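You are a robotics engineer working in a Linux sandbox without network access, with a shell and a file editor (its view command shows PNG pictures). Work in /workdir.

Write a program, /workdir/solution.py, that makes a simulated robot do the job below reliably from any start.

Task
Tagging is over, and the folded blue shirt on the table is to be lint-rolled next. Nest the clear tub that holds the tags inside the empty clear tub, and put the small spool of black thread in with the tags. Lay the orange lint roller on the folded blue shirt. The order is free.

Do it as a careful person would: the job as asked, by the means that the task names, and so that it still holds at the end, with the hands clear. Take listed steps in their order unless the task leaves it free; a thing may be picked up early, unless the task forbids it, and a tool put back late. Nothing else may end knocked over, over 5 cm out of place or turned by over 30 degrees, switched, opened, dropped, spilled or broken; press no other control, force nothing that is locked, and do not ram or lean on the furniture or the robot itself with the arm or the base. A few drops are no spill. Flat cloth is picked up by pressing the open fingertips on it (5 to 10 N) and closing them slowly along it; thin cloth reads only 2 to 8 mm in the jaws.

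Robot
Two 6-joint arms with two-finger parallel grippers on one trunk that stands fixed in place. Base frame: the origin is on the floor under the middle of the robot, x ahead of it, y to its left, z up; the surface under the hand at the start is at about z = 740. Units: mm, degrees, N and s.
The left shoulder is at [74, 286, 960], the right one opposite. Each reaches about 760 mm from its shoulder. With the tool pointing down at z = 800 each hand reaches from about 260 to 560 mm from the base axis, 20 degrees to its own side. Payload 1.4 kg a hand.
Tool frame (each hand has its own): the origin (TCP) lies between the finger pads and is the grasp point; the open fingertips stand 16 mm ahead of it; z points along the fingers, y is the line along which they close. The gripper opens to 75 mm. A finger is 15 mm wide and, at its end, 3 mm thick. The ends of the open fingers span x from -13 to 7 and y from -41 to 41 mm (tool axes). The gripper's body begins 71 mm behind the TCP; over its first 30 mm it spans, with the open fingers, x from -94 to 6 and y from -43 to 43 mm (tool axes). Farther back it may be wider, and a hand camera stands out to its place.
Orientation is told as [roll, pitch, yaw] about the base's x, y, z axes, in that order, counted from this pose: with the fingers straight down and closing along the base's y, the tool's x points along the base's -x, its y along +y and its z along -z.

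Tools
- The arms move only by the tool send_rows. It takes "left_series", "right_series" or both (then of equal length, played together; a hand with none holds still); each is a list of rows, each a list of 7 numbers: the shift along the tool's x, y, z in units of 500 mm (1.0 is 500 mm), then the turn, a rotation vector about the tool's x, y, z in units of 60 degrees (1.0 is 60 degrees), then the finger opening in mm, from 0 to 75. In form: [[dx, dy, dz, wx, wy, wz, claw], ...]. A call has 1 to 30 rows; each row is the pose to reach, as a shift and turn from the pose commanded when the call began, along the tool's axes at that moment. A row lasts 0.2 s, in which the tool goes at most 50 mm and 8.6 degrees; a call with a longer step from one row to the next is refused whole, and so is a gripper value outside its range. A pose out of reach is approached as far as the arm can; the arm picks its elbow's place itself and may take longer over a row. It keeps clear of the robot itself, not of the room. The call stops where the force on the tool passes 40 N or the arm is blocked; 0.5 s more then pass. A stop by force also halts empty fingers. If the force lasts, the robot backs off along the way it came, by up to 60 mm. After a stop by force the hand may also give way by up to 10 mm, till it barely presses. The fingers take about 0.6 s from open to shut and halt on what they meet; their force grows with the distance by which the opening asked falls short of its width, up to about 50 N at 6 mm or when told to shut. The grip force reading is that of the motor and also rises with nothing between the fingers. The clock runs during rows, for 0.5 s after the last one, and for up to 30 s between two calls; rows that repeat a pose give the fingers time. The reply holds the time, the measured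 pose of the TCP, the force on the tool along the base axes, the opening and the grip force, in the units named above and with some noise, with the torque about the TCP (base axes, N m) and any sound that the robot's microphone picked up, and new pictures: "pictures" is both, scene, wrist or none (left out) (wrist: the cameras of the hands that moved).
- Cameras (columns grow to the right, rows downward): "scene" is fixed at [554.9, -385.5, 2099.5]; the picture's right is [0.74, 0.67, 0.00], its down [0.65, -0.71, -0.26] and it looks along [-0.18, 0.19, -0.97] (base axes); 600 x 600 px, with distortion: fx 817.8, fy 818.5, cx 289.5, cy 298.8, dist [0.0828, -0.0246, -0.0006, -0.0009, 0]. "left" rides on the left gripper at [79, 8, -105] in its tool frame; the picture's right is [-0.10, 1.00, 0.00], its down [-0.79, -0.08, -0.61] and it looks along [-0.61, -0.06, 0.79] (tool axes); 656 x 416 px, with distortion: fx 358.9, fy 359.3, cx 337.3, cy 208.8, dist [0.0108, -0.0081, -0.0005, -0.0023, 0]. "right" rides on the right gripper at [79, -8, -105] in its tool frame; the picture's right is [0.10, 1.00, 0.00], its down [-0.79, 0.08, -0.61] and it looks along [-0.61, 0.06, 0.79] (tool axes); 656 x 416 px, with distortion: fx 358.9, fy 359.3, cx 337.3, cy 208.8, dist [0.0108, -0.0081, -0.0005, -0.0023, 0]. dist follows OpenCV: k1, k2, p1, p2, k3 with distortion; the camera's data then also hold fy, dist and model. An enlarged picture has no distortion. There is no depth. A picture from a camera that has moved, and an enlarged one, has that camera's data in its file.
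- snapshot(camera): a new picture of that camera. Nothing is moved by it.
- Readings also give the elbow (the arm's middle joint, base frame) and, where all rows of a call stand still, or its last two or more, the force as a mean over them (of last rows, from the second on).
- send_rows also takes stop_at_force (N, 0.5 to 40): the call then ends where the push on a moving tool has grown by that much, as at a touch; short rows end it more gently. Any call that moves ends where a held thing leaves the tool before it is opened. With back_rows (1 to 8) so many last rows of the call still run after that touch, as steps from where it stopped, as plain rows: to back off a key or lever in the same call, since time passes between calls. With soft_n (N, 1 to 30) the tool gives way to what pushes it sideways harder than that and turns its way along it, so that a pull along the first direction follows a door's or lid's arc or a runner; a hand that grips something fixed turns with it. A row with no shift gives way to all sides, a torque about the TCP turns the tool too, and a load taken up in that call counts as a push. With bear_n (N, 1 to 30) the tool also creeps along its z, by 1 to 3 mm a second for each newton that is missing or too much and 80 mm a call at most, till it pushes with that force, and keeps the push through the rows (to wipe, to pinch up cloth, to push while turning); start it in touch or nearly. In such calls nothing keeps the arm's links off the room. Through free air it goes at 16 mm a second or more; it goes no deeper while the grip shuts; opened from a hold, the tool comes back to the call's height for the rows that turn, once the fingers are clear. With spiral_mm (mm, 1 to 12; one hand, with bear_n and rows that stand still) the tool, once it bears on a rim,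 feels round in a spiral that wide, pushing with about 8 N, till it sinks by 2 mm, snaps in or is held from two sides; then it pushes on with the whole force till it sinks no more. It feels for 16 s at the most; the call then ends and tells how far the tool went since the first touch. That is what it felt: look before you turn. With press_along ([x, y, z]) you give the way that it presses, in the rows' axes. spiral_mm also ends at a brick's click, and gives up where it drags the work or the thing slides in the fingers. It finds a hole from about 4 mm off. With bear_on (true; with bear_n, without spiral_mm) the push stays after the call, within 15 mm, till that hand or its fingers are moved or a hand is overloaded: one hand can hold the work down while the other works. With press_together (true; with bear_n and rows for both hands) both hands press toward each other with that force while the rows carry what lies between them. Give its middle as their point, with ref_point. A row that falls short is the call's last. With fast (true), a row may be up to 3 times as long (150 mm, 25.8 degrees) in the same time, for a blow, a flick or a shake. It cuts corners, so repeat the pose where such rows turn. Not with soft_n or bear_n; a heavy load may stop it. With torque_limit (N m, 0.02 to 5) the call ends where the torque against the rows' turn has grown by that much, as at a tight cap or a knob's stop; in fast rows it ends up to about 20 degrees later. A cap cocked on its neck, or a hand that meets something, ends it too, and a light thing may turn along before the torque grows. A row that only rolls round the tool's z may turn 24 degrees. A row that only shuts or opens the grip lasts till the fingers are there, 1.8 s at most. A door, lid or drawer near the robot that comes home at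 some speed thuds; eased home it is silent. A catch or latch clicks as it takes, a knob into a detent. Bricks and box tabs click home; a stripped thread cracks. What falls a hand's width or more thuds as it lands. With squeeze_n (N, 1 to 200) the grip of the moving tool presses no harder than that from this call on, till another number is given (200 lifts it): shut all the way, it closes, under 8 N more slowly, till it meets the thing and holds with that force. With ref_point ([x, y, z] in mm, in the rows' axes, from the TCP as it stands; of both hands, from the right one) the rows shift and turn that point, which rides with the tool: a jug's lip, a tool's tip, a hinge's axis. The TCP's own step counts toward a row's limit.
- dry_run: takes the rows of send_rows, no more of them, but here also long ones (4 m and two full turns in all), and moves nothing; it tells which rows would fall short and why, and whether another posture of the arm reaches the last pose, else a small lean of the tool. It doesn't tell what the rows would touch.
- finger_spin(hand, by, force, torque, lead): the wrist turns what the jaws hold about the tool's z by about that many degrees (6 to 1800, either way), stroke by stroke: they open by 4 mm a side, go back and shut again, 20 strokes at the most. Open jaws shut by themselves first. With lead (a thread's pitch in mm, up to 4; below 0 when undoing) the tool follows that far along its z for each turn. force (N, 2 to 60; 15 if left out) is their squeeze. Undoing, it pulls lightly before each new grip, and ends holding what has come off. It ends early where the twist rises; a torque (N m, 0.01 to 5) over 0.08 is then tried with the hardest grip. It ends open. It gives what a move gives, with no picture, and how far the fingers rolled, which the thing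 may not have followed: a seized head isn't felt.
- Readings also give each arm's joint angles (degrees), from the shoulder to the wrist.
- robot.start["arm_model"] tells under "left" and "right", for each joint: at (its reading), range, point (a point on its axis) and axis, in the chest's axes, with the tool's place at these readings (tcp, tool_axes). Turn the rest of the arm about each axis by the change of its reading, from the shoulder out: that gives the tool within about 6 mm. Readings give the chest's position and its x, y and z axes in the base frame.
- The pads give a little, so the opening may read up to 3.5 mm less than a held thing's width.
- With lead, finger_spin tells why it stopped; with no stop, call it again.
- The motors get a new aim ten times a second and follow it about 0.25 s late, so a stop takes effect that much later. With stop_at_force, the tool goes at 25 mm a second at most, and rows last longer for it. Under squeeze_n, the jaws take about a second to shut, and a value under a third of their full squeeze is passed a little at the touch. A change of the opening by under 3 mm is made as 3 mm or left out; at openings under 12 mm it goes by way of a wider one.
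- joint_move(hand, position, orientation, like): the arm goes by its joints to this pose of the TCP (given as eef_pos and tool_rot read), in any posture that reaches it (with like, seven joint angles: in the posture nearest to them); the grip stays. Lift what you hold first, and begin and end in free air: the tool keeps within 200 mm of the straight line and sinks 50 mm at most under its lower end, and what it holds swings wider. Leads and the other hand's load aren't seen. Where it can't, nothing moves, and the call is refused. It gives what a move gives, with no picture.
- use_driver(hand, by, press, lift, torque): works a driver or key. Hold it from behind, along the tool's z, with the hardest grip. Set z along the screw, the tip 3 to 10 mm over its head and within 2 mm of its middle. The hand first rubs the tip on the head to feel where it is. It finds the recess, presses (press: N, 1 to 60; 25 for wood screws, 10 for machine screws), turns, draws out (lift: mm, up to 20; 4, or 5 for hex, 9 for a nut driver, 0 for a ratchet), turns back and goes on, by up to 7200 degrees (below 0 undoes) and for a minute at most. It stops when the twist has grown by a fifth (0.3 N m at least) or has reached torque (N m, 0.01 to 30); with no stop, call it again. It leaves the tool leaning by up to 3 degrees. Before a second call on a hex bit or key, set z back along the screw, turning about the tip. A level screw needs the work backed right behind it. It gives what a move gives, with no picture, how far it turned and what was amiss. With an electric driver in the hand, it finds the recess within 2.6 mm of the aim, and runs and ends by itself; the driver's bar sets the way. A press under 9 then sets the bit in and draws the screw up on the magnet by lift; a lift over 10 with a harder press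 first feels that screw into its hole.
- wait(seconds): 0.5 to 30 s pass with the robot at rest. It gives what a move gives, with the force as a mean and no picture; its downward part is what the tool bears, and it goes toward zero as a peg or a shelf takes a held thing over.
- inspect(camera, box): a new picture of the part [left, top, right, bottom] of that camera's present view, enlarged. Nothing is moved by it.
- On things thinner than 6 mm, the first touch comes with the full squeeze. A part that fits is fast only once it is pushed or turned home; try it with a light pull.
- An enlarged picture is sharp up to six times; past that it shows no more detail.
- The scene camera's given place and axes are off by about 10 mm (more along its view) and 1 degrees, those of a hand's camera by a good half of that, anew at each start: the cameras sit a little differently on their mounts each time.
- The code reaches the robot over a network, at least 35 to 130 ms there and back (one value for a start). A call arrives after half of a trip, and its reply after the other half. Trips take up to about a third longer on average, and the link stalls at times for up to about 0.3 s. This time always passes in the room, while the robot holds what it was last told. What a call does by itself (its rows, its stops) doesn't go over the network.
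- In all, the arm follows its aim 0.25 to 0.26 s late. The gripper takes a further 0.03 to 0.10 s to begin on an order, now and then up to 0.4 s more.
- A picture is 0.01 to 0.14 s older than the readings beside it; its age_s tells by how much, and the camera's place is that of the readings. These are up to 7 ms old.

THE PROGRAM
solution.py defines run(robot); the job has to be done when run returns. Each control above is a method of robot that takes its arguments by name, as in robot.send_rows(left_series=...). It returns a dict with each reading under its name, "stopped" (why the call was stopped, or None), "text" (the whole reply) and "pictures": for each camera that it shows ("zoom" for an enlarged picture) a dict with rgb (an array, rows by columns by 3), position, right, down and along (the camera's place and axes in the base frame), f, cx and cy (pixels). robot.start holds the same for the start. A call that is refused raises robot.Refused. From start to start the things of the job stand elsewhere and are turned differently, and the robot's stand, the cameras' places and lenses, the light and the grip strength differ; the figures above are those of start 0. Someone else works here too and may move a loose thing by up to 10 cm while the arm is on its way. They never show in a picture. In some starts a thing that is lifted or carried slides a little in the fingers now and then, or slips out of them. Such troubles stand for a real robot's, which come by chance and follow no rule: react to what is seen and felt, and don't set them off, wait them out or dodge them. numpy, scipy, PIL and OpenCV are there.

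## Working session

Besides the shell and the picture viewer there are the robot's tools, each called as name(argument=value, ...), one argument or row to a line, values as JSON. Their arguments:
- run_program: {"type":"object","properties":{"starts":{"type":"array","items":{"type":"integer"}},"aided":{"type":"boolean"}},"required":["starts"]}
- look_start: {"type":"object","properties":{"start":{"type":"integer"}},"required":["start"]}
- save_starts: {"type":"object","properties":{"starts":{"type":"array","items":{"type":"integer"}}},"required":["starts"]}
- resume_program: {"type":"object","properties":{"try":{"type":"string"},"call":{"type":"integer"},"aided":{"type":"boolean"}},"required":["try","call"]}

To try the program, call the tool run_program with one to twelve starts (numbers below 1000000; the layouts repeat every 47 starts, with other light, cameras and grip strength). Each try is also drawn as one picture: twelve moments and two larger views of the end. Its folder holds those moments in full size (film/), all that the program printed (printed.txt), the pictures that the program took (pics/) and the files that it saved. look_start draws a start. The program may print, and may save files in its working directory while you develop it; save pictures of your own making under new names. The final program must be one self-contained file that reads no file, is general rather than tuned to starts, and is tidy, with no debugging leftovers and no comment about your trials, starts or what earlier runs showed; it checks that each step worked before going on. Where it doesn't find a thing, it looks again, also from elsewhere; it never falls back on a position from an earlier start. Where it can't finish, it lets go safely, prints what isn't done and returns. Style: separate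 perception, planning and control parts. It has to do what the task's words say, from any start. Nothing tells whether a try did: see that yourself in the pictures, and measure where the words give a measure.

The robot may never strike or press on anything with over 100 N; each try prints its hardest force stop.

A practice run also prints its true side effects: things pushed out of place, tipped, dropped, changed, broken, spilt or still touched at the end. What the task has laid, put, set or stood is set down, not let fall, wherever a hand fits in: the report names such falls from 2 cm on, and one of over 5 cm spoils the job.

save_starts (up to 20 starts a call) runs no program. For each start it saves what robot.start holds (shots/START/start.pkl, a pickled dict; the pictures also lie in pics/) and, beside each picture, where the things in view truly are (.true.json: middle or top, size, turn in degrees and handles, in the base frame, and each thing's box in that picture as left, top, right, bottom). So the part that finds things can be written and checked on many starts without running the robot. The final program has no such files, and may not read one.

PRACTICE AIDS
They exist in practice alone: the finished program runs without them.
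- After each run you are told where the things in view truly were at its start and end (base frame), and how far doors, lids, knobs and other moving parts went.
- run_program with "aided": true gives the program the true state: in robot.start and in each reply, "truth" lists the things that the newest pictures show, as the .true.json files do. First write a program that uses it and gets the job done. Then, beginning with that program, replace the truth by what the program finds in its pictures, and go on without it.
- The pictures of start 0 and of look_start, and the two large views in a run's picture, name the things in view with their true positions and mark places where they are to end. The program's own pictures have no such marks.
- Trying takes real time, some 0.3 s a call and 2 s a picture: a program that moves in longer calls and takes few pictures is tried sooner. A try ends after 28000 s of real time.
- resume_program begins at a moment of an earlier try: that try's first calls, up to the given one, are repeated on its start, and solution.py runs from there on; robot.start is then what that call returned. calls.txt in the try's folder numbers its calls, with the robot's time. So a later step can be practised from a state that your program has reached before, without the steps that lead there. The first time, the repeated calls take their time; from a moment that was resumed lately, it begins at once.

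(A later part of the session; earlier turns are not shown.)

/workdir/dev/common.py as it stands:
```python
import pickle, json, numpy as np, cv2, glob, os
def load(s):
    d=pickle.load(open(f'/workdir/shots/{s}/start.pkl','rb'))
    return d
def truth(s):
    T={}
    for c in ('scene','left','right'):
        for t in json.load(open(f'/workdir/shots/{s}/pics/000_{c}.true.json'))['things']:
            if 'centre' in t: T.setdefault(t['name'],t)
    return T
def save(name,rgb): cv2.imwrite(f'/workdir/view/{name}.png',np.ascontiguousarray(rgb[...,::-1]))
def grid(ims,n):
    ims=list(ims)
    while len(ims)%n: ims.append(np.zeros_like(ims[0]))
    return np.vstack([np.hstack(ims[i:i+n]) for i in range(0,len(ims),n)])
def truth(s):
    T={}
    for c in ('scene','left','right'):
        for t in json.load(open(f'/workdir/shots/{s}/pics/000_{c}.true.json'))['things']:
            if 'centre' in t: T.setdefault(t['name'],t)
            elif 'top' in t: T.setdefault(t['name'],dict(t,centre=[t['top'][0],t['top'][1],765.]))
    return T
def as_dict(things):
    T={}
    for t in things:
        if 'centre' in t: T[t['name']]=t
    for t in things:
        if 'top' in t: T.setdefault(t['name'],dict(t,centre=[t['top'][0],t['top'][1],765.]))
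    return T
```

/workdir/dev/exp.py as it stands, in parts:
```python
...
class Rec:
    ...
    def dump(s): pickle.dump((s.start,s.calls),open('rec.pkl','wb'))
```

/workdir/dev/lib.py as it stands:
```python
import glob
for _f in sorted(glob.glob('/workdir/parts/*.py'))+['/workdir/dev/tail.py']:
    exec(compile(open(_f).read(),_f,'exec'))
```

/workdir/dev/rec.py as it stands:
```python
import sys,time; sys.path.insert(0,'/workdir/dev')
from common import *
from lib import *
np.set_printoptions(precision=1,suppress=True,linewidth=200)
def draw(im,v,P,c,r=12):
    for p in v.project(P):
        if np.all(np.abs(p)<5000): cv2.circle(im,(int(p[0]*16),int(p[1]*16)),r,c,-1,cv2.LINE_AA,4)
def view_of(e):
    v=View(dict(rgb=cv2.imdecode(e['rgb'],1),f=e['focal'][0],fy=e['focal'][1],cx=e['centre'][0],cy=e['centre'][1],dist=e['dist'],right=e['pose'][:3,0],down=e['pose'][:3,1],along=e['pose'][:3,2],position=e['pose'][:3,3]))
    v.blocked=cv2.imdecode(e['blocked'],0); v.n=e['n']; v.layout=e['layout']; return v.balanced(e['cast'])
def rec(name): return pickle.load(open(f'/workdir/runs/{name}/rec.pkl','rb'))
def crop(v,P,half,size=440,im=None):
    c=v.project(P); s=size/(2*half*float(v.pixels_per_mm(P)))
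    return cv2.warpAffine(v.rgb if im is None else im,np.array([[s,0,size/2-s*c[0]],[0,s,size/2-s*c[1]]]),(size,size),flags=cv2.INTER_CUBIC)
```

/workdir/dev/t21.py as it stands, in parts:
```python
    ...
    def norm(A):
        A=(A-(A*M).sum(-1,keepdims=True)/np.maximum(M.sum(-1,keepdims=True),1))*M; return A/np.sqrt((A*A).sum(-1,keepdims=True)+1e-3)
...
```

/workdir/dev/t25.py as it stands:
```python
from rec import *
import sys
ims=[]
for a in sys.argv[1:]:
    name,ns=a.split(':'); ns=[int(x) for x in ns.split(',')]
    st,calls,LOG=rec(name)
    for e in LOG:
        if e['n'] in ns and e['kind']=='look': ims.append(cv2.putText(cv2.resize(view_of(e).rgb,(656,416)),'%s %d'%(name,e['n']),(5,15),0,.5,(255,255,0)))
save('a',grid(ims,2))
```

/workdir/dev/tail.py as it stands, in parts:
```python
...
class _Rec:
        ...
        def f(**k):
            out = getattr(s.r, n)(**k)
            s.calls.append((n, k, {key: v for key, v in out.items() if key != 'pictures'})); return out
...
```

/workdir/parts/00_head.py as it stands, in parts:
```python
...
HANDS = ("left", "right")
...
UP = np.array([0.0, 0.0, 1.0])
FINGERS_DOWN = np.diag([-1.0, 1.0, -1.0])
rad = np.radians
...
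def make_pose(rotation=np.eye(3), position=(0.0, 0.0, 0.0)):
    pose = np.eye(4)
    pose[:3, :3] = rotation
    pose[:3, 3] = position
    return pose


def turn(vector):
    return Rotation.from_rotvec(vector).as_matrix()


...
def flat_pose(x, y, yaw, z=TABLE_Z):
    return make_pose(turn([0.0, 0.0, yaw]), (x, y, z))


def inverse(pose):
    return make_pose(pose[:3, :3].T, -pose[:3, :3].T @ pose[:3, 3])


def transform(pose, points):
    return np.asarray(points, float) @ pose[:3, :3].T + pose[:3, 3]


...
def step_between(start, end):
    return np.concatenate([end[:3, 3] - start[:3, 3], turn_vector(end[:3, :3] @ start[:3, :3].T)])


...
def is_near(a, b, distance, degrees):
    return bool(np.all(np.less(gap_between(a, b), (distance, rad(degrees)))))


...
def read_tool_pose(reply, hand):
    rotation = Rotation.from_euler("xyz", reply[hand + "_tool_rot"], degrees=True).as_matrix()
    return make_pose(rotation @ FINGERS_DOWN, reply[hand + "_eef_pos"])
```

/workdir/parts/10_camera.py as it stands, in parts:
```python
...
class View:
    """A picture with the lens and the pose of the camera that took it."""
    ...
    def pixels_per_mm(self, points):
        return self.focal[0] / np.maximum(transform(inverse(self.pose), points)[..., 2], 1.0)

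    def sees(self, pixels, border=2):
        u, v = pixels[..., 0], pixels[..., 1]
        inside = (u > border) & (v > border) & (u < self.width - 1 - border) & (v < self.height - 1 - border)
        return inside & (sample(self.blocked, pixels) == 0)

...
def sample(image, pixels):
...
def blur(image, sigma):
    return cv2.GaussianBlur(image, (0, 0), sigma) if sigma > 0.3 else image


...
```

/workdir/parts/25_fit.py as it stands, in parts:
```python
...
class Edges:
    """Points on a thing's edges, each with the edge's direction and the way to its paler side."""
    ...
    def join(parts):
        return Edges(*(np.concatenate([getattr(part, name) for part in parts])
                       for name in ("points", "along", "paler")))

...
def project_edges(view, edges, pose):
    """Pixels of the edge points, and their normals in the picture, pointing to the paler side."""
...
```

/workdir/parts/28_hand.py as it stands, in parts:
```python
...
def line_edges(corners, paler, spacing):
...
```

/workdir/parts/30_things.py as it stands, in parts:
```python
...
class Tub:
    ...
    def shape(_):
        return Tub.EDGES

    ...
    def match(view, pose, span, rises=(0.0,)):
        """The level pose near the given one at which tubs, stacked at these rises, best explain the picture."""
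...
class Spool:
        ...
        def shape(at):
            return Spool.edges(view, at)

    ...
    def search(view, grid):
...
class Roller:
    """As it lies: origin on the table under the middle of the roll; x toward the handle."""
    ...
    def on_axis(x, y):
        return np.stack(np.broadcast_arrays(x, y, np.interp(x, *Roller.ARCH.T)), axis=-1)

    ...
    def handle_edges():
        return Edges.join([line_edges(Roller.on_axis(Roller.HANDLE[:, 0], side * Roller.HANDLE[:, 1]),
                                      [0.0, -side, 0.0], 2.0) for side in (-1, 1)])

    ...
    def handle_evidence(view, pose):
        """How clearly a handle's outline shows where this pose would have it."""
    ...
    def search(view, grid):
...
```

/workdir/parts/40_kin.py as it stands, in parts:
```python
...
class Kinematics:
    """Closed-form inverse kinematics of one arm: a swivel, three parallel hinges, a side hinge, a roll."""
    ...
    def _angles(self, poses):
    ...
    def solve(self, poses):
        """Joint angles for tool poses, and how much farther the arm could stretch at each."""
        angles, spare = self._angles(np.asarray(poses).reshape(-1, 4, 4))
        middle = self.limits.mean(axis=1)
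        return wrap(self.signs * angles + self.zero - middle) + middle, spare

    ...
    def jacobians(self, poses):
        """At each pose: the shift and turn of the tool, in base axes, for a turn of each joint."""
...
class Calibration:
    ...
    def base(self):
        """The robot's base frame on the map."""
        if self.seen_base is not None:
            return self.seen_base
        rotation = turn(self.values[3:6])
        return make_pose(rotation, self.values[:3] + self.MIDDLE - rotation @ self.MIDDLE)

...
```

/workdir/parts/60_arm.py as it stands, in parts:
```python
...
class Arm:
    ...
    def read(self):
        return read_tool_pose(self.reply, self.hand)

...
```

```bash
cd /workdir/dev
cat > t41.py <<'E'
from rec import *
import glob
D=[]
for d in sorted(glob.glob('/workdir/runs/01[123]*')):
    name=d.split('/')[-1]; st,calls,LOG=rec(name)
    for h in HANDS:
        K=Kinematics(st,h); cmd=read_tool_pose(st,h); prev=K.solve(cmd)[0][0]
        for i,(n,k,r) in enumerate(calls):
            if n=='joint_move' and k['hand']==h:
                cmd=make_pose(Rotation.from_euler('xyz',k['orientation'],degrees=True).as_matrix()@FINGERS_DOWN,k['position']); path=np.array([cmd])
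            elif n=='send_rows' and h+'_series' in k:
                rows=np.array(k[h+'_series']); path=np.array([cmd@make_pose(turn(x[3:6]*rad(60)),x[:3]*500) for x in rows]); cmd=path[-1]
                if r['stopped'] or 'out of reach' in r['text']: cmd=read_tool_pose(r,h); prev=K.solve(cmd)[0][0]; continue
            else: continue
            rd=read_tool_pose(r,h); q=K.solve(rd)[0][0]; qc=K.solve(path)[0]
            D.append(dict(name=name,h=h,i=i+1,kind=n,q=np.degrees(q),prev=np.degrees(prev),qc=np.degrees(qc),rd=rd,gap=r[h+'_finger_gap'],J=K.jacobians(rd[None])[0],f=r[h+'_ft_force'])); prev=q
pickle.dump(D,open('joints.pkl','wb')); print(len(D))
E
python3 t41.py; cat > t42.py <<'E'
from rec import *
D=pickle.load(open('joints.pkl','rb'))
np.set_printoptions(precision=2)
names=sorted(set((d['name'],d['h']) for d in D))
for nm in names:
    S=[d for d in D if (d['name'],d['h'])==nm and d['kind']=='send_rows']
    if len(S)<12: continue
    out=[]
    for j in range(6):
        up=[d['qc'][-1,j]-d['q'][j] for d in S if d['q'][j]-d['prev'][j]>0.3 and (len(d['qc'])<3 or d['qc'][-1,j]>d['qc'][-3,j])]
        dn=[d['qc'][-1,j]-d['q'][j] for d in S if d['q'][j]-d['prev'][j]<-0.3 and (len(d['qc'])<3 or d['qc'][-1,j]<d['qc'][-3,j])]
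        out.append('%5.2f(%.2f) %5.2f(%.2f)'%(np.median(up),np.std(up),np.median(dn),np.std(dn)))
    print(nm[0][4:].ljust(8),nm[1][0],' | '.join(out))
E
python3 t42.py 2>/dev/null
```

```text
1449
start1   l  0.14(0.05) -0.16(0.06) |  0.42(0.32) -0.87(0.33) |  0.32(0.28) -0.09(0.36) |  0.19(0.50) -0.52(0.21) |  0.62(0.29)  0.04(0.10) |  0.22(0.17) -0.14(0.20)
start1   r  0.14(0.09) -0.17(0.04) |  0.72(0.24) -0.85(0.35) |  0.26(0.30) -0.30(0.26) |  0.01(0.41) -0.23(0.38) |  0.12(0.18) -0.39(0.04) |  0.18(0.19) -0.27(0.11)
start10  l  0.12(0.05) -0.35(0.10) |  0.64(0.24) -0.95(0.47) |  0.25(0.37) -0.09(0.40) | -0.18(0.51) -0.42(0.52) |  0.32(0.18) -0.48(0.20) |  0.25(0.18) -0.25(0.17)
start10  r  0.26(0.08) -0.23(0.10) |  0.85(1.20) -0.89(0.44) |  0.22(0.54) -0.31(0.56) |  0.24(0.71) -0.41(0.44) |  0.03(0.11) -0.14(0.32) |  0.25(0.24) -0.19(0.23)
start14  r  0.13(0.07) -0.17(0.09) |  0.67(0.28) -0.91(0.27) |  0.33(0.65) -0.54(0.45) |  0.34(0.34) -0.49(0.45) |  0.24(0.30) -0.37(0.21) |  0.20(0.15) -0.26(0.18)
start3   l  0.20(0.17) -0.16(0.18) |  0.68(0.23) -0.81(0.25) |  0.14(0.40) -0.38(0.28) |  0.33(0.41) -0.25(0.43) |  0.24(0.23) -0.24(0.30) |  0.21(0.25) -0.15(0.15)
start12  r  0.22(0.11) -0.11(0.23) |  0.53(0.25) -0.60(0.26) |  0.40(0.38) -0.44(0.50) |  0.29(0.42) -0.36(0.33) |  0.03(0.47) -0.23(0.10) |  0.24(0.17) -0.20(0.17)
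start16  l  0.05(0.05) -0.20(0.11) |  0.49(0.23) -0.82(0.26) |  0.27(0.41) -0.44(0.43) |  0.00(0.24) -0.31(0.46) |  0.25(0.15) -0.31(0.24) |  0.10(0.09) -0.40(0.16)
start16  r  0.12(0.15) -0.15(0.17) |  0.71(0.22) -0.82(0.20) |  0.25(0.21) -0.27(0.29) |  0.08(0.23) -0.21(0.43) |  0.46(0.48) -0.37(0.18) |  0.39(0.24) -0.17(0.23)
start26  l  0.19(0.06)  0.10(0.11) |  0.40(0.23) -1.01(0.31) |  0.37(0.47) -0.05(0.39) | -0.28(0.64) -0.47(0.27) |  0.22(0.12) -0.19(0.19) |  0.34(0.30) -0.11(0.17)
start26  r  0.12(0.07) -0.08(0.19) |  0.62(0.31) -0.76(0.42) |  0.14(0.42) -0.77(0.67) |  0.41(0.51)  0.10(0.56) |  0.15(0.05) -0.17(0.11) |  0.19(0.14) -0.13(0.20)
start31  l  0.18(0.10) -0.21(0.05) |  0.56(0.51) -0.72(0.26) |  0.22(0.36) -0.31(0.34) |  0.07(0.66) -0.23(0.42) |  0.15(0.23) -0.32(0.28) |  0.16(0.14) -0.08(0.23)
start38  l  0.09(0.08) -0.21(0.13) |  0.98(0.75) -0.87(0.26) |  0.50(0.85) -0.89(0.65) |  0.25(0.60) -0.32(0.50) | -0.09(0.11) -0.50(0.27) |  0.20(0.12) -0.04(0.18)
start38  r  0.28(0.20) -0.10(0.08) |  0.81(0.31) -0.66(0.36) |  0.08(0.43) -0.60(0.53) |  0.18(0.36) -0.25(0.30) |  0.30(0.13) -1.00(0.37) |  0.07(0.20) -0.11(0.15)
start5   l  0.19(0.00) -0.21(0.05) |  0.84(0.23) -0.86(0.14) |  0.11(0.34) -0.22(0.50) |  0.29(0.46) -0.31(0.37) |  0.05(0.11) -0.39(0.15) |  0.17(0.19) -0.20(0.21)
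start5   r  0.15(0.11) -0.19(0.14) |  0.70(0.35) -0.94(0.28) |  0.31(0.34) -0.37(0.50) |  0.26(0.35) -0.28(0.30) |  0.19(0.19) -0.12(0.06) |  0.12(0.16) -0.10(0.16)
start6   l  0.13(0.00)   nan(nan) |  0.64(0.11) -1.11(0.13) |  0.49(0.33)  0.03(0.33) | -0.00(0.21) -0.53(0.15) |  0.28(0.00)   nan(nan) |  0.31(0.12) -0.16(0.10)
start6   r  0.15(0.08) -0.19(0.12) |  0.60(0.34) -0.54(0.37) |  0.14(0.75) -0.33(1.07) |  0.18(0.56) -0.28(0.59) |  0.06(0.19) -0.28(0.17) |  0.25(0.23) -0.21(0.25)
start9   l  0.07(0.08) -0.15(0.08) |  0.58(0.20) -0.75(0.39) |  0.43(0.30) -0.57(0.49) |  0.44(0.45) -0.53(0.34) | -0.07(0.11) -0.59(0.34) |  0.38(0.18) -0.10(0.13)
start9   r  0.14(0.14) -0.12(0.14) |  0.70(0.35) -0.99(0.33) |  0.02(0.41) -0.37(0.54) |  0.23(0.40) -0.10(0.32) |  0.10(0.12) -0.18(0.12) |  0.22(0.12) -0.28(0.17)
start11  l  0.26(0.19) -0.08(0.19) |  0.40(0.62) -0.72(0.05) |  0.36(0.20) -0.46(0.24) | -0.06(0.38) -0.44(0.47) |  0.35(0.23) -0.31(0.64) |  0.21(0.34) -0.24(0.21)
start11  r  0.24(0.17) -0.23(0.18) |  0.62(0.37) -0.91(0.29) |  0.13(0.32) -0.51(0.49) |  0.22(0.36) -0.26(0.36) |  0.40(0.20) -0.08(0.22) |  0.21(0.23) -0.22(0.22)
start13  l  0.19(0.05) -0.22(0.12) |  0.61(0.36) -1.11(0.35) |  0.49(0.34)  0.39(0.69) |  0.26(0.31)  0.04(0.36) |  0.23(0.00) -0.48(0.06) |  0.17(0.01) -0.33(0.21)
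start13  r  0.26(0.22) -0.00(0.12) |  0.65(0.37) -1.01(0.63) |  0.07(0.50) -0.28(0.92) |  0.04(0.68) -0.13(0.55) |  0.23(0.07) -0.13(0.00) |  0.14(0.24) -0.14(0.13)
start15  l  0.10(0.09) -0.07(0.15) |  0.85(0.54) -0.69(0.30) |  0.50(0.72) -0.51(0.47) |  0.15(0.37) -0.48(0.41) | -0.12(0.04) -0.48(0.20) |  0.24(0.19) -0.03(0.17)
start15  r  0.33(0.18) -0.10(0.08) |  0.80(0.18) -0.87(0.23) |  0.05(0.31) -0.52(0.31) |  0.05(0.17) -0.19(0.23) |  0.08(0.20) -0.16(0.17) |  0.28(0.21) -0.08(0.14)
start17  r  0.23(0.09) -0.21(0.11) |  0.64(0.42) -0.86(0.33) |  0.43(0.47) -0.16(0.57) |  0.03(0.52) -0.35(0.64) |  0.20(0.27) -0.36(0.25) |  0.12(0.16) -0.23(0.19)
start18  l  0.32(0.03) -0.23(0.11) |  0.51(0.26) -0.79(0.49) |  0.23(0.20) -0.33(0.24) |  0.06(0.30) -0.58(0.22) |  0.20(0.18) -0.32(0.11) |  0.33(0.17) -0.17(0.19)
start18  r  0.24(0.11) -0.14(0.08) |  0.67(0.17) -0.94(0.29) | -0.04(0.38) -0.32(0.45) |  0.12(0.18) -0.14(0.31) |  0.39(0.24) -0.29(0.15) |  0.22(0.22) -0.17(0.30)
start38  r  0.19(0.16) -0.11(0.12) |  0.91(0.39) -0.82(0.31) |  0.15(0.63) -0.46(0.70) |  0.31(0.68) -0.34(0.41) |  0.06(0.18) -0.24(0.39) |  0.12(0.16) -0.15(0.15)
start6   l  0.17(0.14) -0.01(0.08) |  0.74(0.58) -1.06(0.13) |  0.15(0.27) -0.43(0.74) |  0.32(0.30) -0.27(0.38) |  0.55(0.24) -0.11(0.14) |  0.15(0.15) -0.23(0.24)
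start6   r  0.18(0.09) -0.08(0.16) |  0.69(0.44) -0.87(0.15) |  0.04(0.26) -0.29(0.26) |  0.33(0.17) -0.18(0.43) |  0.20(0.13) -0.25(0.22) |  0.35(0.18) -0.22(0.17)
start8   l  0.31(0.00) -0.16(0.14) |  0.82(0.22) -0.26(0.25) | -0.07(0.13) -0.51(0.40) |  0.42(0.22) -0.30(0.52) |  0.32(0.26) -0.23(0.30) |  0.30(0.21) -0.19(0.15)
start8   r  0.18(0.21) -0.13(0.12) |  0.92(0.28) -0.80(0.13) | -0.16(0.36) -0.38(0.51) |  0.14(0.44) -0.13(0.39) |  0.29(0.12) -0.11(0.18) |  0.15(0.24) -0.27(0.20)
```

```bash
cd /workdir/dev; cat > t43.py <<'E'
from rec import *
D=pickle.load(open('joints.pkl','rb'))
np.set_printoptions(precision=2,formatter={'float':lambda x:'%6.2f'%x})
for nm,a,b in ((('013_start11','right'),140,190),(('013_start13','right'),10,35)):
    S=[d for d in D if (d['name'],d['h'])==nm and a<=d['i']<=b]
    for d in S:
        last=d['qc'][-1]-(d['qc'][-3] if len(d['qc'])>2 else d['qc'][-1])
        print(d['i'],d['kind'][:1],'%2d'%len(d['qc']),'moved',d['q']-d['prev'],'laststep',last[1:4],'lag',d['qc'][-1]-d['q'])
E
python3 t43.py
```

```text
146 j  1 moved [ 93.73  42.45 -40.82 -25.16   8.05 -66.04] laststep [  0.00   0.00   0.00] lag [ -0.41   0.82  -0.90   0.49   0.17  -0.41]
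149 s  4 moved [ -1.75   0.69  15.71 -16.34  -0.51  -1.38] laststep [  0.82   3.80  -4.70] lag [ -0.23   0.50  -0.50   0.43  -0.46  -0.37]
151 s  1 moved [ -0.18   0.09  -0.20   0.20  -0.40  -0.47] laststep [  0.00   0.00   0.00] lag [ -0.05   0.41  -0.30   0.23  -0.07   0.09]
152 s  3 moved [  0.21   4.24  -4.03  -1.10   0.02   0.38] laststep [  2.15  -1.86  -0.42] lag [ -0.03   0.64   0.09  -0.16   0.35   0.24]
153 s  2 moved [ -0.21  -0.06   1.69  -0.34   0.20  -0.27] laststep [  0.00   0.00   0.00] lag [ -0.12  -0.59  -0.80   0.78   0.22  -0.09]
154 s  2 moved [  0.08   0.03   0.07   0.07  -0.38   0.13] laststep [  0.00   0.00   0.00] lag [  0.10   0.68  -2.07   1.15  -0.03   0.38]
155 s  5 moved [  0.77  -9.49   5.52   4.91   0.28   1.02] laststep [ -2.26   0.93   1.35] lag [  0.14  -0.87   0.22   0.29   0.26   0.09]
156 s  3 moved [ -0.01  -1.39  -6.81   7.70   0.08  -0.35] laststep [ -0.63  -3.53   3.74] lag [  0.17  -1.09  -0.06  -0.17   0.21  -0.24]
157 j  1 moved [-92.55 -35.42  28.65  30.24  -7.35  66.79] laststep [  0.00   0.00   0.00] lag [ -0.17  -0.53   0.05   0.28  -0.30   0.23]
167 j  1 moved [ 94.02  25.24  -7.61 -52.80  11.33 -66.74] laststep [  0.00   0.00   0.00] lag [ -0.30   0.56  -0.33  -0.13   0.09  -0.37]
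170 s  4 moved [ -0.76   6.14   5.95 -12.12   0.05  -0.97] laststep [  2.44   1.36  -3.75] lag [  0.09   0.91   0.04  -0.02   0.45   0.10]
172 s  1 moved [  0.00   0.07  -0.07   0.11   0.02   0.10] laststep [  0.00   0.00   0.00] lag [  0.09   0.83   0.11  -0.13   0.43  -0.01]
173 s  3 moved [ -0.02   5.31  -3.87  -1.19   0.06  -0.09] laststep [  2.62  -2.14  -0.54] lag [ -0.20   0.72  -0.64  -0.32  -0.47  -0.32]
174 s  4 moved [ -0.62   6.89  -6.94  -1.04  -0.66  -0.74] laststep [  2.43  -2.50  -0.08] lag [ -0.31   0.96  -0.70   0.13  -0.35  -0.20]
175 s  2 moved [ -0.22   0.09  -0.09   0.04   0.16   0.23] laststep [  0.00   0.00   0.00] lag [ -0.20   1.12  -0.70   0.71   0.24   0.19]
176 s  2 moved [  0.20   0.32   0.46   0.46  -0.21  -0.08] laststep [  0.00   0.00   0.00] lag [  0.07   1.01  -0.12   0.68  -0.11  -0.33]
177 s  1 moved [  0.00   0.14  -0.14  -0.14   0.13  -0.44] laststep [  0.00   0.00   0.00] lag [  0.06   0.87   0.02   0.82  -0.24   0.11]
178 s  5 moved [ -0.14  -3.13  -1.33   5.72  -0.05   0.65] laststep [ -0.90  -0.45   1.22] lag [ -0.13  -1.35  -0.44  -0.30   0.35   0.05]
180 s 22 moved [-40.27 -18.59  32.63  -8.60  11.37  21.74] laststep [  0.43  -0.55   0.11] lag [ -0.26   0.53  -1.01   0.06   0.94  -0.31]
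181 s  2 moved [ -0.01   1.10  -0.76  -0.90   0.64  -0.06] laststep [  0.00   0.00   0.00] lag [ -0.36   0.13  -0.61  -0.59   0.72  -0.86]
182 s  2 moved [ -0.05  -0.13   0.70  -0.60   0.08  -0.47] laststep [  0.00   0.00   0.00] lag [ -0.41  -1.03   0.09  -0.29   0.63  -0.84]
183 s  2 moved [ -0.21  -0.07  -0.15   0.40  -0.62  -0.56] laststep [  0.00   0.00   0.00] lag [ -0.21  -1.34  -0.59   0.22   0.27  -0.26]
184 s  4 moved [  0.24   3.61   0.73  -3.99  -0.02   0.77] laststep [  1.08   0.18  -1.45] lag [  0.06   0.22   0.32  -0.72   0.85   0.00]
185 s  1 moved [  0.07  -0.01   0.02  -0.13   0.51   0.19] laststep [  0.00   0.00   0.00] lag [ -0.01   0.23   0.30  -0.59   0.35  -0.19]
186 s  5 moved [  3.14 -10.53   4.27   7.75   1.24   3.01] laststep [ -2.60   0.78   2.15] lag [  0.25  -0.82   0.38   0.22   0.41   0.49]
187 s  4 moved [  0.15  -7.81  -6.27  14.01   0.12   0.38] laststep [ -2.18  -2.65   4.74] lag [  0.23  -0.64  -0.73   0.26   0.38   0.33]
188 j  1 moved [-55.58  -8.31 -17.26  53.49 -24.34  42.82] laststep [  0.00   0.00   0.00] lag [ -0.11  -0.87  -0.23  -0.20  -0.10   0.49]
12 j  1 moved [ 88.03  -5.18  34.47 -33.30  -3.30  21.42] laststep [  0.00   0.00   0.00] lag [  0.06  -0.45   0.17   0.12   0.06  -0.25]
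15 s  3 moved [  1.02   5.53   4.46  -9.11   0.57   1.33] laststep [  3.05   1.89  -4.64] lag [ -0.08   0.84   0.10  -0.49   0.13  -0.03]
17 s  5 moved [ -0.16  -6.01  -8.21  14.28  -0.14  -0.16] laststep [ -1.35  -2.09   3.43] lag [ -0.07  -1.19   0.51  -0.14  -0.15  -0.24]
18 s  2 moved [  0.17  -2.22  -2.97   4.69   0.11   0.15] laststep [  0.00   0.00   0.00] lag [  0.03  -1.01   0.42  -0.27   0.29   0.17]
19 j  1 moved [  0.06  16.21 -13.05  -3.52  -0.06   0.06] laststep [  0.00   0.00   0.00] lag [  0.21   0.73  -0.55   0.41   0.14  -0.02]
22 s  4 moved [  0.56   8.76   0.01  -7.79  -0.18   0.48] laststep [  2.95  -0.99  -2.54] lag [  0.26   0.40  -0.10  -0.60  -0.12   0.33]
24 s  1 moved [ -0.01  -0.03   0.01  -0.42  -0.02  -0.02] laststep [  0.00   0.00   0.00] lag [  0.28   0.43  -0.10  -0.18  -0.09   0.35]
25 s  3 moved [  0.40   2.39   2.75  -4.80   0.31   0.30] laststep [  1.24   1.34  -2.59] lag [  0.14   0.65   0.46  -0.70   0.21   0.35]
26 s  4 moved [ -0.21   4.91   1.57  -6.56  -0.18   0.10] laststep [  1.59   0.50  -2.20] lag [ -0.07   0.30   0.72  -0.85  -0.17   0.25]
27 s  1 moved [ -0.02   0.02   0.65  -0.79  -0.26   0.19] laststep [  0.00   0.00   0.00] lag [ -0.05   0.28   0.07  -0.06   0.09   0.07]
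28 s  4 moved [  0.09  -4.25  -2.62   6.87   0.41  -0.52] laststep [ -1.45  -0.77   2.17] lag [  0.16  -0.96   0.27  -0.18   0.24  -0.06]
30 s 10 moved [ 10.24  21.78 -50.24  28.14   0.03  11.35] laststep [  5.59  -9.67   4.06] lag [  0.54   1.17  -1.52   1.02   0.34   0.68]
32 s  4 moved [  2.22  -8.17  12.60  -4.43  -0.01   2.63] laststep [ -3.77   6.90  -3.12] lag [  0.45  -0.42  -0.41   0.40   0.42   0.33]
34 s  6 moved [ -1.42   8.69 -12.67   3.61  -0.43  -1.91] laststep [  2.68  -0.46  -2.95] lag [ -0.07  -0.08   0.26  -0.02  -0.14  -0.08]
35 s  3 moved [  0.18   0.80   4.74  -4.72   0.16   0.39] laststep [  0.33   2.01  -2.23] lag [  0.06   0.39  -0.09  -0.15   0.26   0.14]
```

```bash
cd /workdir/dev; cat > looks.py <<'E'
from rec import *
import glob,re
def looks(name):
    st,calls,LOG=rec(name); L=[l for l in open(f'/workdir/runs/{name}/log.txt') if re.match(r'@\d+ look (left|right|scene)',l)]
    E=[e for e in LOG if e['kind']=='look']; assert len(E)==len(L); out=[]; first=set()
    for e,l in zip(E,L):
        w=l.split(); h=w[2]
        if h=='scene': continue
        if calls[e['n']-1][0]=='snapshot' and calls[e['n']-1][1]['camera']==h:
            r=next((r for n,k,r in calls[:e['n']][::-1] if h+'_eef_pos' in r),st)
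        else: r=st
        told=inverse(View(st['pictures'][h]).read_pose)@read_tool_pose(st,h)
        lay=[x for x in LOG if x['kind']=='layout' and x['n']<=e['n']]
        out.append(dict(name=name,h=h,n=e['n'],e=e,read=read_tool_pose(r,h),gap=r[h+'_finger_gap'],told=told,agree=float(w[3]) if w[3]!='None' else 0,located='[0.0 0.0 0.0] 0.00' not in l,layout=lay[-1]['layout'] if lay else {},reply=r))
    return st,out
RUNS=[d.split('/')[-1] for d in sorted(glob.glob('/workdir/runs/01[1-9]*')+glob.glob('/workdir/runs/02*'))]
E
cat > t44.py <<'E'
from looks import *
D=[]
for name in RUNS:
    st,L=looks(name); base=re.search(r'platform \[(\S+) (\S+)\] (\S+)',open(f'/workdir/runs/{name}/log.txt').read()).groups()
    D.append(dict(name=name,K={h:Kinematics(st,h) for h in HANDS},base=flat_pose(float(base[0]),float(base[1]),rad(float(base[2])),0.),L=[dict({k:v for k,v in l.items() if k not in('e','layout','reply')},cam=l['e']['pose']) for l in L]))
pickle.dump(D,open('calib.pkl','wb')); print(sum(len(d['L']) for d in D))
E
python3 t44.py; cat > t45.py <<'E'
from rec import *
D=pickle.load(open('calib.pkl','rb'))
MID=np.array([450.,0,740])
def slopes(K,h,read,told,opt):
    J=K.jacobians(read[None])[0]; arm=read[:3,3]-MID
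    S=[np.eye(6)[:,k] for k in range(3)]+[np.concatenate([np.cross(np.eye(3)[k],arm),np.eye(3)[k]]) for k in range(3)]+[np.concatenate([arm,[0,0,0]])]
    sp=[4,4,2,rad(.3),rad(.3),rad(.4),.005]
    own=[J[:,k] for k in range(6)]; so=[rad(opt.get('off',1.5))]*6
    ang=K._angles(read[None])[0][0]; c1,c2,c3=np.cos(np.cumsum(ang[1:4]))
    t3=c3*np.cos(ang[4])*0.12; t2=t3+c2*0.4; t1=t2+c1*0.6
    if 'flex' in opt: own+=[J[:,1]*t1,J[:,2]*t2/0.5,J[:,3]*t3/0.12]; so+=[rad(opt['flex'])]*3
    if 'mount' in opt:
        R=read[:3,:3]; own+=[np.concatenate([R[:,k],[0,0,0]]) for k in range(3)]+[np.concatenate([np.cross(R[:,k],-R@told_cam(told)),R[:,k]]) for k in range(3)]; so+=[opt['mount']]*3+[rad(.6)]*3
    Z=[np.zeros(6)]*len(own)
    return np.array(S+(own+Z if h=='left' else Z+own)).T,np.array(sp+so+so)
def told_cam(told): return inverse(told)[:3,3]
if __name__=='__main__':
  for opt in ({},{'flex':1.},{'mount':5.},{'mount':5.,'flex':1.},{'mount':5.,'flex':.4},{'mount':5.,'flex':1.,'off':2.5}):
    R=[];P=[]
    for d in D:
        L=[l for l in d['L'] if l['located'] and l['agree']>0.68 and l['gap']>74]
        A=[slopes(d['K'][l['h']],l['h'],l['read'],l['told'],opt) for l in L]; sp=A[0][1]; A=np.array([a for a,_ in A])
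        exp=np.zeros(len(sp)); exp[:6]=step_between(make_pose(position=MID),d['base']@make_pose(position=MID))
        y=np.array([step_between(l['read'],l['cam']@l['told']) for l in L])-A@exp; N=np.array([2.]*3+[rad(.35)]*3)
        def fit(I): 
            a=(A[I]/N[:,None]).reshape(-1,len(sp)); return np.linalg.solve(a.T@a+np.diag(sp**-2.),a.T@(y[I]/N).ravel())
        x=fit(list(range(len(L)))); P.append(x)
        for i,l in enumerate(L):
            I=[j for j,m in enumerate(L) if not(m['h']==l['h'] and is_near(m['read'],l['read'],120,30))]
            if sum(L[j]['h']==l['h'] for j in I)>=3: R.append(np.concatenate([y[i]-A[i]@fit(I),y[i]-A[i]@x]))
    R=np.array(R)*np.tile([1,1,1,57.3,57.3,57.3],2); np.set_printoptions(precision=2)
    P=np.array(P); k=(P.shape[1]-7)//2
    print(opt,len(R),'\n  loo',R[:,:6].std(0),'fit',R[:,6:].std(0))
    sc=np.where(sp[7:7+k]<.2,57.3,1); Q=np.vstack([P[:,7:7+k],P[:,7+k:]])*sc; print('  mean',Q.mean(0),'\n  sd  ',Q.std(0),'map',(P[:,:7]*[1,1,1,57.3,57.3,57.3,100]).std(0))
E
python3 t45.py
```

```text
451
{} 205 
  loo [4.75 4.82 3.89 0.57 0.67 0.36] fit [2.81 2.66 2.39 0.38 0.5  0.24]
  mean [ 0.09  0.14 -0.32  0.93  0.01 -0.82] 
  sd   [1.46 1.19 1.34 2.74 1.2  1.96] map [7.63 6.99 2.4  0.25 0.29 1.19 0.5 ]
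{'flex': 1.0} 205 
  loo [4.56 4.82 3.7  0.59 0.62 0.35] fit [2.57 2.57 2.1  0.37 0.43 0.24]
  mean [ 0.14 -0.44 -0.25  0.89  0.   -0.77  0.56  0.09  0.61] 
  sd   [1.47 1.2  1.12 2.69 1.18 1.93 0.52 0.44 0.66] map [7.46 7.14 2.24 0.25 0.28 1.18 0.49]
{'mount': 5.0} 205 
  loo [3.82 3.76 3.72 0.56 0.68 0.35] fit [1.74 1.75 1.79 0.3  0.42 0.21]
  mean [ 0.13  0.31 -0.15  0.67  0.02 -0.68  0.84  0.37 -2.76 -0.11 -0.14 -0.08] 
  sd   [1.35 0.81 0.67 2.12 1.22 1.71 4.13 3.01 5.17 0.43 0.36 0.28] map [4.8  7.21 0.8  0.2  0.24 1.09 0.25]
{'mount': 5.0, 'flex': 1.0} 205 
  loo [3.7  3.75 3.63 0.56 0.64 0.35] fit [1.67 1.74 1.74 0.29 0.38 0.21]
  mean [ 0.14 -0.17 -0.12  0.66 -0.04 -0.67  0.44  0.07  0.42  0.51  0.29 -2.2  -0.03 -0.08 -0.08] 
  sd   [1.33 0.76 0.52 2.09 1.15 1.67 0.43 0.27 0.45 4.07 3.07 5.05 0.36 0.36 0.28] map [4.84 7.24 0.72 0.19 0.23 1.09 0.23]
{'mount': 5.0, 'flex': 0.4} 205 
  loo [3.78 3.75 3.68 0.56 0.67 0.35] fit [1.71 1.74 1.76 0.29 0.4  0.21]
  mean [ 0.14  0.11 -0.14  0.67 -0.01 -0.68  0.18  0.03  0.13  0.7   0.34 -2.54 -0.07 -0.12 -0.08] 
  sd   [1.35 0.76 0.63 2.11 1.2  1.69 0.18 0.07 0.13 4.12 3.02 5.1  0.4  0.35 0.28] map [4.81 7.22 0.76 0.2  0.24 1.09 0.24]
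{'mount': 5.0, 'flex': 1.0, 'off': 2.5} 205 
  loo [3.59 3.97 3.65 0.56 0.64 0.36] fit [1.63 1.74 1.74 0.29 0.38 0.21]
  mean [ 0.14 -0.18 -0.23  0.81 -0.04 -0.74  0.45  0.06  0.39  0.46  0.3  -1.92 -0.03 -0.11 -0.04] 
  sd   [1.39 1.   0.86 2.5  1.24 1.94 0.43 0.24 0.42 3.71 2.88 4.58 0.35 0.34 0.14] map [4.69 7.23 0.62 0.2  0.21 1.08 0.24]
```

```bash
cd /workdir/dev; grep -E "confirm roller" ../runs/01[123]*/log.txt | awk '{print $1,$(NF-1),$NF}' | sed 's/..\/runs\///; s/\/log.txt//' | tr '\n' ';'; python3 t25.py 013_start6:141,144 013_start11:147,150
```

```text
011_start1:@83 0.78 1.00;011_start1:@86 0.51 1.00;011_start10:@81 0.98 0.80;011_start10:@84 0.96 1.00;011_start10:@109 0.00 0.00;011_start10:@112 0.93 0.50;011_start10:@135 0.98 0.48;011_start10:@138 0.82 0.85;011_start14:@129 0.00 0.00;011_start14:@132 0.71 0.19;011_start3:@135 0.94 0.43;011_start3:@138 1.00 0.22;012_start12:@88 0.00 0.00;012_start12:@91 0.82 0.17;012_start16:@80 0.00 0.00;012_start16:@83 0.37 0.28;012_start16:@97 0.00 0.00;012_start16:@100 0.00 0.00;012_start26:@84 0.98 0.49;012_start26:@87 0.97 0.90;012_start31:@79 0.84 0.77;012_start31:@82 0.60 0.97;012_start38:@97 0.98 0.62;012_start38:@100 0.89 1.00;012_start5:@82 0.93 0.80;012_start5:@85 0.81 1.00;012_start5:@110 0.68 0.88;012_start5:@113 0.58 0.86;012_start5:@138 0.61 0.93;012_start5:@141 0.67 0.99;012_start6:@150 0.00 0.00;012_start6:@153 0.38 0.19;012_start9:@93 0.93 0.82;012_start9:@96 0.29 0.92;012_start9:@110 1.00 0.71;012_start9:@113 0.96 0.84;012_start9:@141 0.78 0.96;012_start9:@144 0.69 0.80;012_start9:@170 0.68 0.87;012_start9:@173 0.68 0.83;013_start11:@147 0.00 0.00;013_start11:@150 0.00 0.00;013_start11:@168 0.00 0.00;013_start11:@171 0.00 0.00;013_start13:@88 0.91 1.00;013_start13:@91 0.71 0.94;013_start13:@93 0.74 0.93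;013_start15:@80 0.83 0.90;013_start15:@83 0.74 1.00;013_start17:@89 0.88 1.00;013_start17:@92 0.81 1.00;013_start18:@114 0.00 0.00;013_start18:@117 0.42 0.24;013_start38:@82 0.96 0.60;013_start38:@85 0.96 1.00;013_start6:@141 0.00 0.00;013_start6:@144 0.00 0.00;013_start6:@198 0.00 0.00;013_start6:@201 0.00 0.00;013_start8:@83 0.00 0.00;013_start8:@86 0.00 0.00;
```

View /workdir/view/a.png

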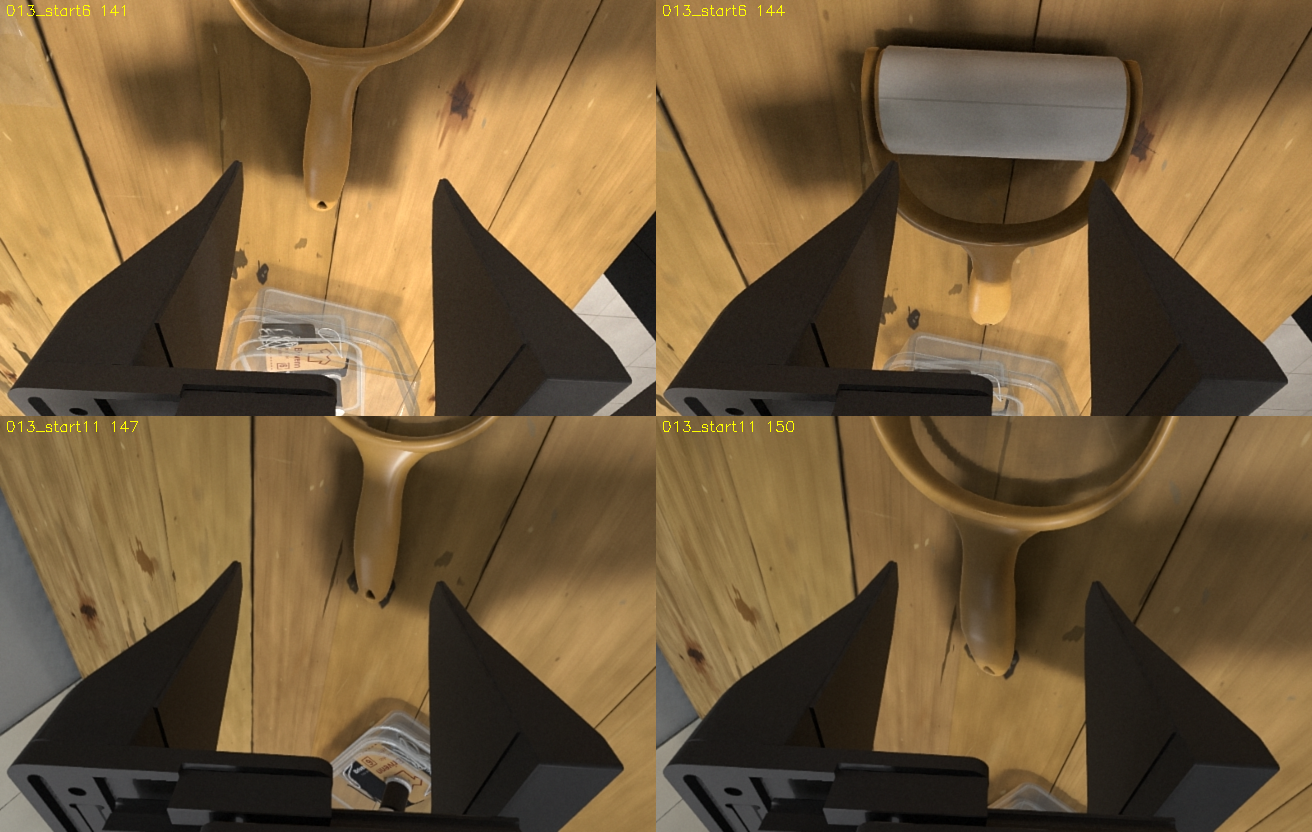

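```bash
cd /workdir/dev; cat > t46.py <<'E'
from looks import *
def outline_evidence(view, edges, poses):
    out=[]
    for pose in poses:
        scale = float(view.pixels_per_mm(pose[:3, 3]))
        pixels, normals = project_edges(view, edges, pose)
        colours = sample(IM, pixels[:, None] + normals[:, None] * scale * np.arange(-3, 3.1)[:, None])
        step = np.linalg.norm(colours[:, 2:] - colours[:, :-2], axis=-1).max(axis=1)
        visible = view.sees(pixels)
        out.append(float(np.minimum(step[visible], 0.3).mean()) if visible.mean() > 0.3 else 0.0)
    return np.array(out)
F=Roller.FORK[3:]
fork=Edges.join([line_edges(Roller.on_axis(F[:,0],s*F[:,1])+9*UP,[1.,0,0],2.) for s in (1,-1)])
ims=[]
for name in RUNS:
    st,L=looks(name); T=open(f'/workdir/runs/{name}/log.txt').read()
    for m in re.finditer(r'@(\d+) confirm roller .* (\S+) (\S+)\n',T):
        if float(m[3])>0.3: continue
        l=[l for l in L if l['n']==int(m[1])][0]; v=view_of(l['e']); P=l['layout']['roller']; IM=blur(v.log_rgb,.5*float(v.pixels_per_mm(P[:3,3])))
        xs=np.arange(-99,100,3.); ev=outline_evidence(v,fork,[P@flat_pose(x,0,0,0) for x in xs])
        print(name,m[1],'at0 %.2f near %.2f best %d %.2f far %.2f'%(ev[33],ev[31:36].max(),xs[ev.argmax()],ev.max(),ev[np.abs(xs)>20].max()),'handle %.2f'%Roller.handle_evidence(v,P))
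        im=v.rgb.copy(); draw(im,v,transform(P,fork.points),(255,0,0)); draw(im,v,transform(P,Roller.handle_edges().points),(0,0,255)); ims.append(cv2.putText(im[:260,120:540].copy(),name+' '+m[1],(5,250),0,.5,(255,255,0)))
save('a',grid(ims[:15],3))
E
python3 t46.py
```

```text
011_start10 109 at0 0.00 near 0.21 best 6 0.21 far 0.12 handle 0.26
011_start14 129 at0 0.30 near 0.30 best -6 0.30 far 0.16 handle 0.29
011_start14 132 at0 0.30 near 0.30 best 0 0.30 far 0.26 handle 0.29
011_start3 138 at0 0.30 near 0.30 best -36 0.30 far 0.30 handle 0.27
012_start12 88 at0 0.29 near 0.30 best -3 0.30 far 0.15 handle 0.28
012_start12 91 at0 0.30 near 0.30 best -9 0.30 far 0.30 handle 0.26
012_start16 80 at0 0.30 near 0.30 best -3 0.30 far 0.14 handle 0.29
012_start16 83 at0 0.16 near 0.16 best -6 0.16 far 0.15 handle 0.13
012_start16 97 at0 0.30 near 0.30 best -3 0.30 far 0.12 handle 0.27
012_start16 100 at0 0.30 near 0.30 best -6 0.30 far 0.18 handle 0.30
012_start6 150 at0 0.30 near 0.30 best 0 0.30 far 0.17 handle 0.29
012_start6 153 at0 0.28 near 0.28 best -6 0.28 far 0.25 handle 0.30
013_start11 147 at0 0.30 near 0.30 best 0 0.30 far 0.16 handle 0.30
013_start11 150 at0 0.30 near 0.30 best -3 0.30 far 0.22 handle 0.29
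013_start11 168 at0 0.30 near 0.30 best -12 0.30 far 0.13 handle 0.30
013_start11 171 at0 0.30 near 0.30 best -6 0.30 far 0.17 handle 0.30
013_start18 114 at0 0.29 near 0.30 best -6 0.30 far 0.17 handle 0.28
013_start18 117 at0 0.30 near 0.30 best -6 0.30 far 0.27 handle 0.30
013_start6 141 at0 0.30 near 0.30 best 0 0.30 far 0.20 handle 0.30
013_start6 144 at0 0.12 near 0.12 best 57 0.30 far 0.30 handle 0.21
013_start6 198 at0 0.30 near 0.30 best -3 0.30 far 0.19 handle 0.29
013_start6 201 at0 0.30 near 0.30 best 0 0.30 far 0.24 handle 0.29
013_start8 83 at0 0.30 near 0.30 best -6 0.30 far 0.17 handle 0.28
013_start8 86 at0 0.30 near 0.30 best -6 0.30 far 0.22 handle 0.30
```

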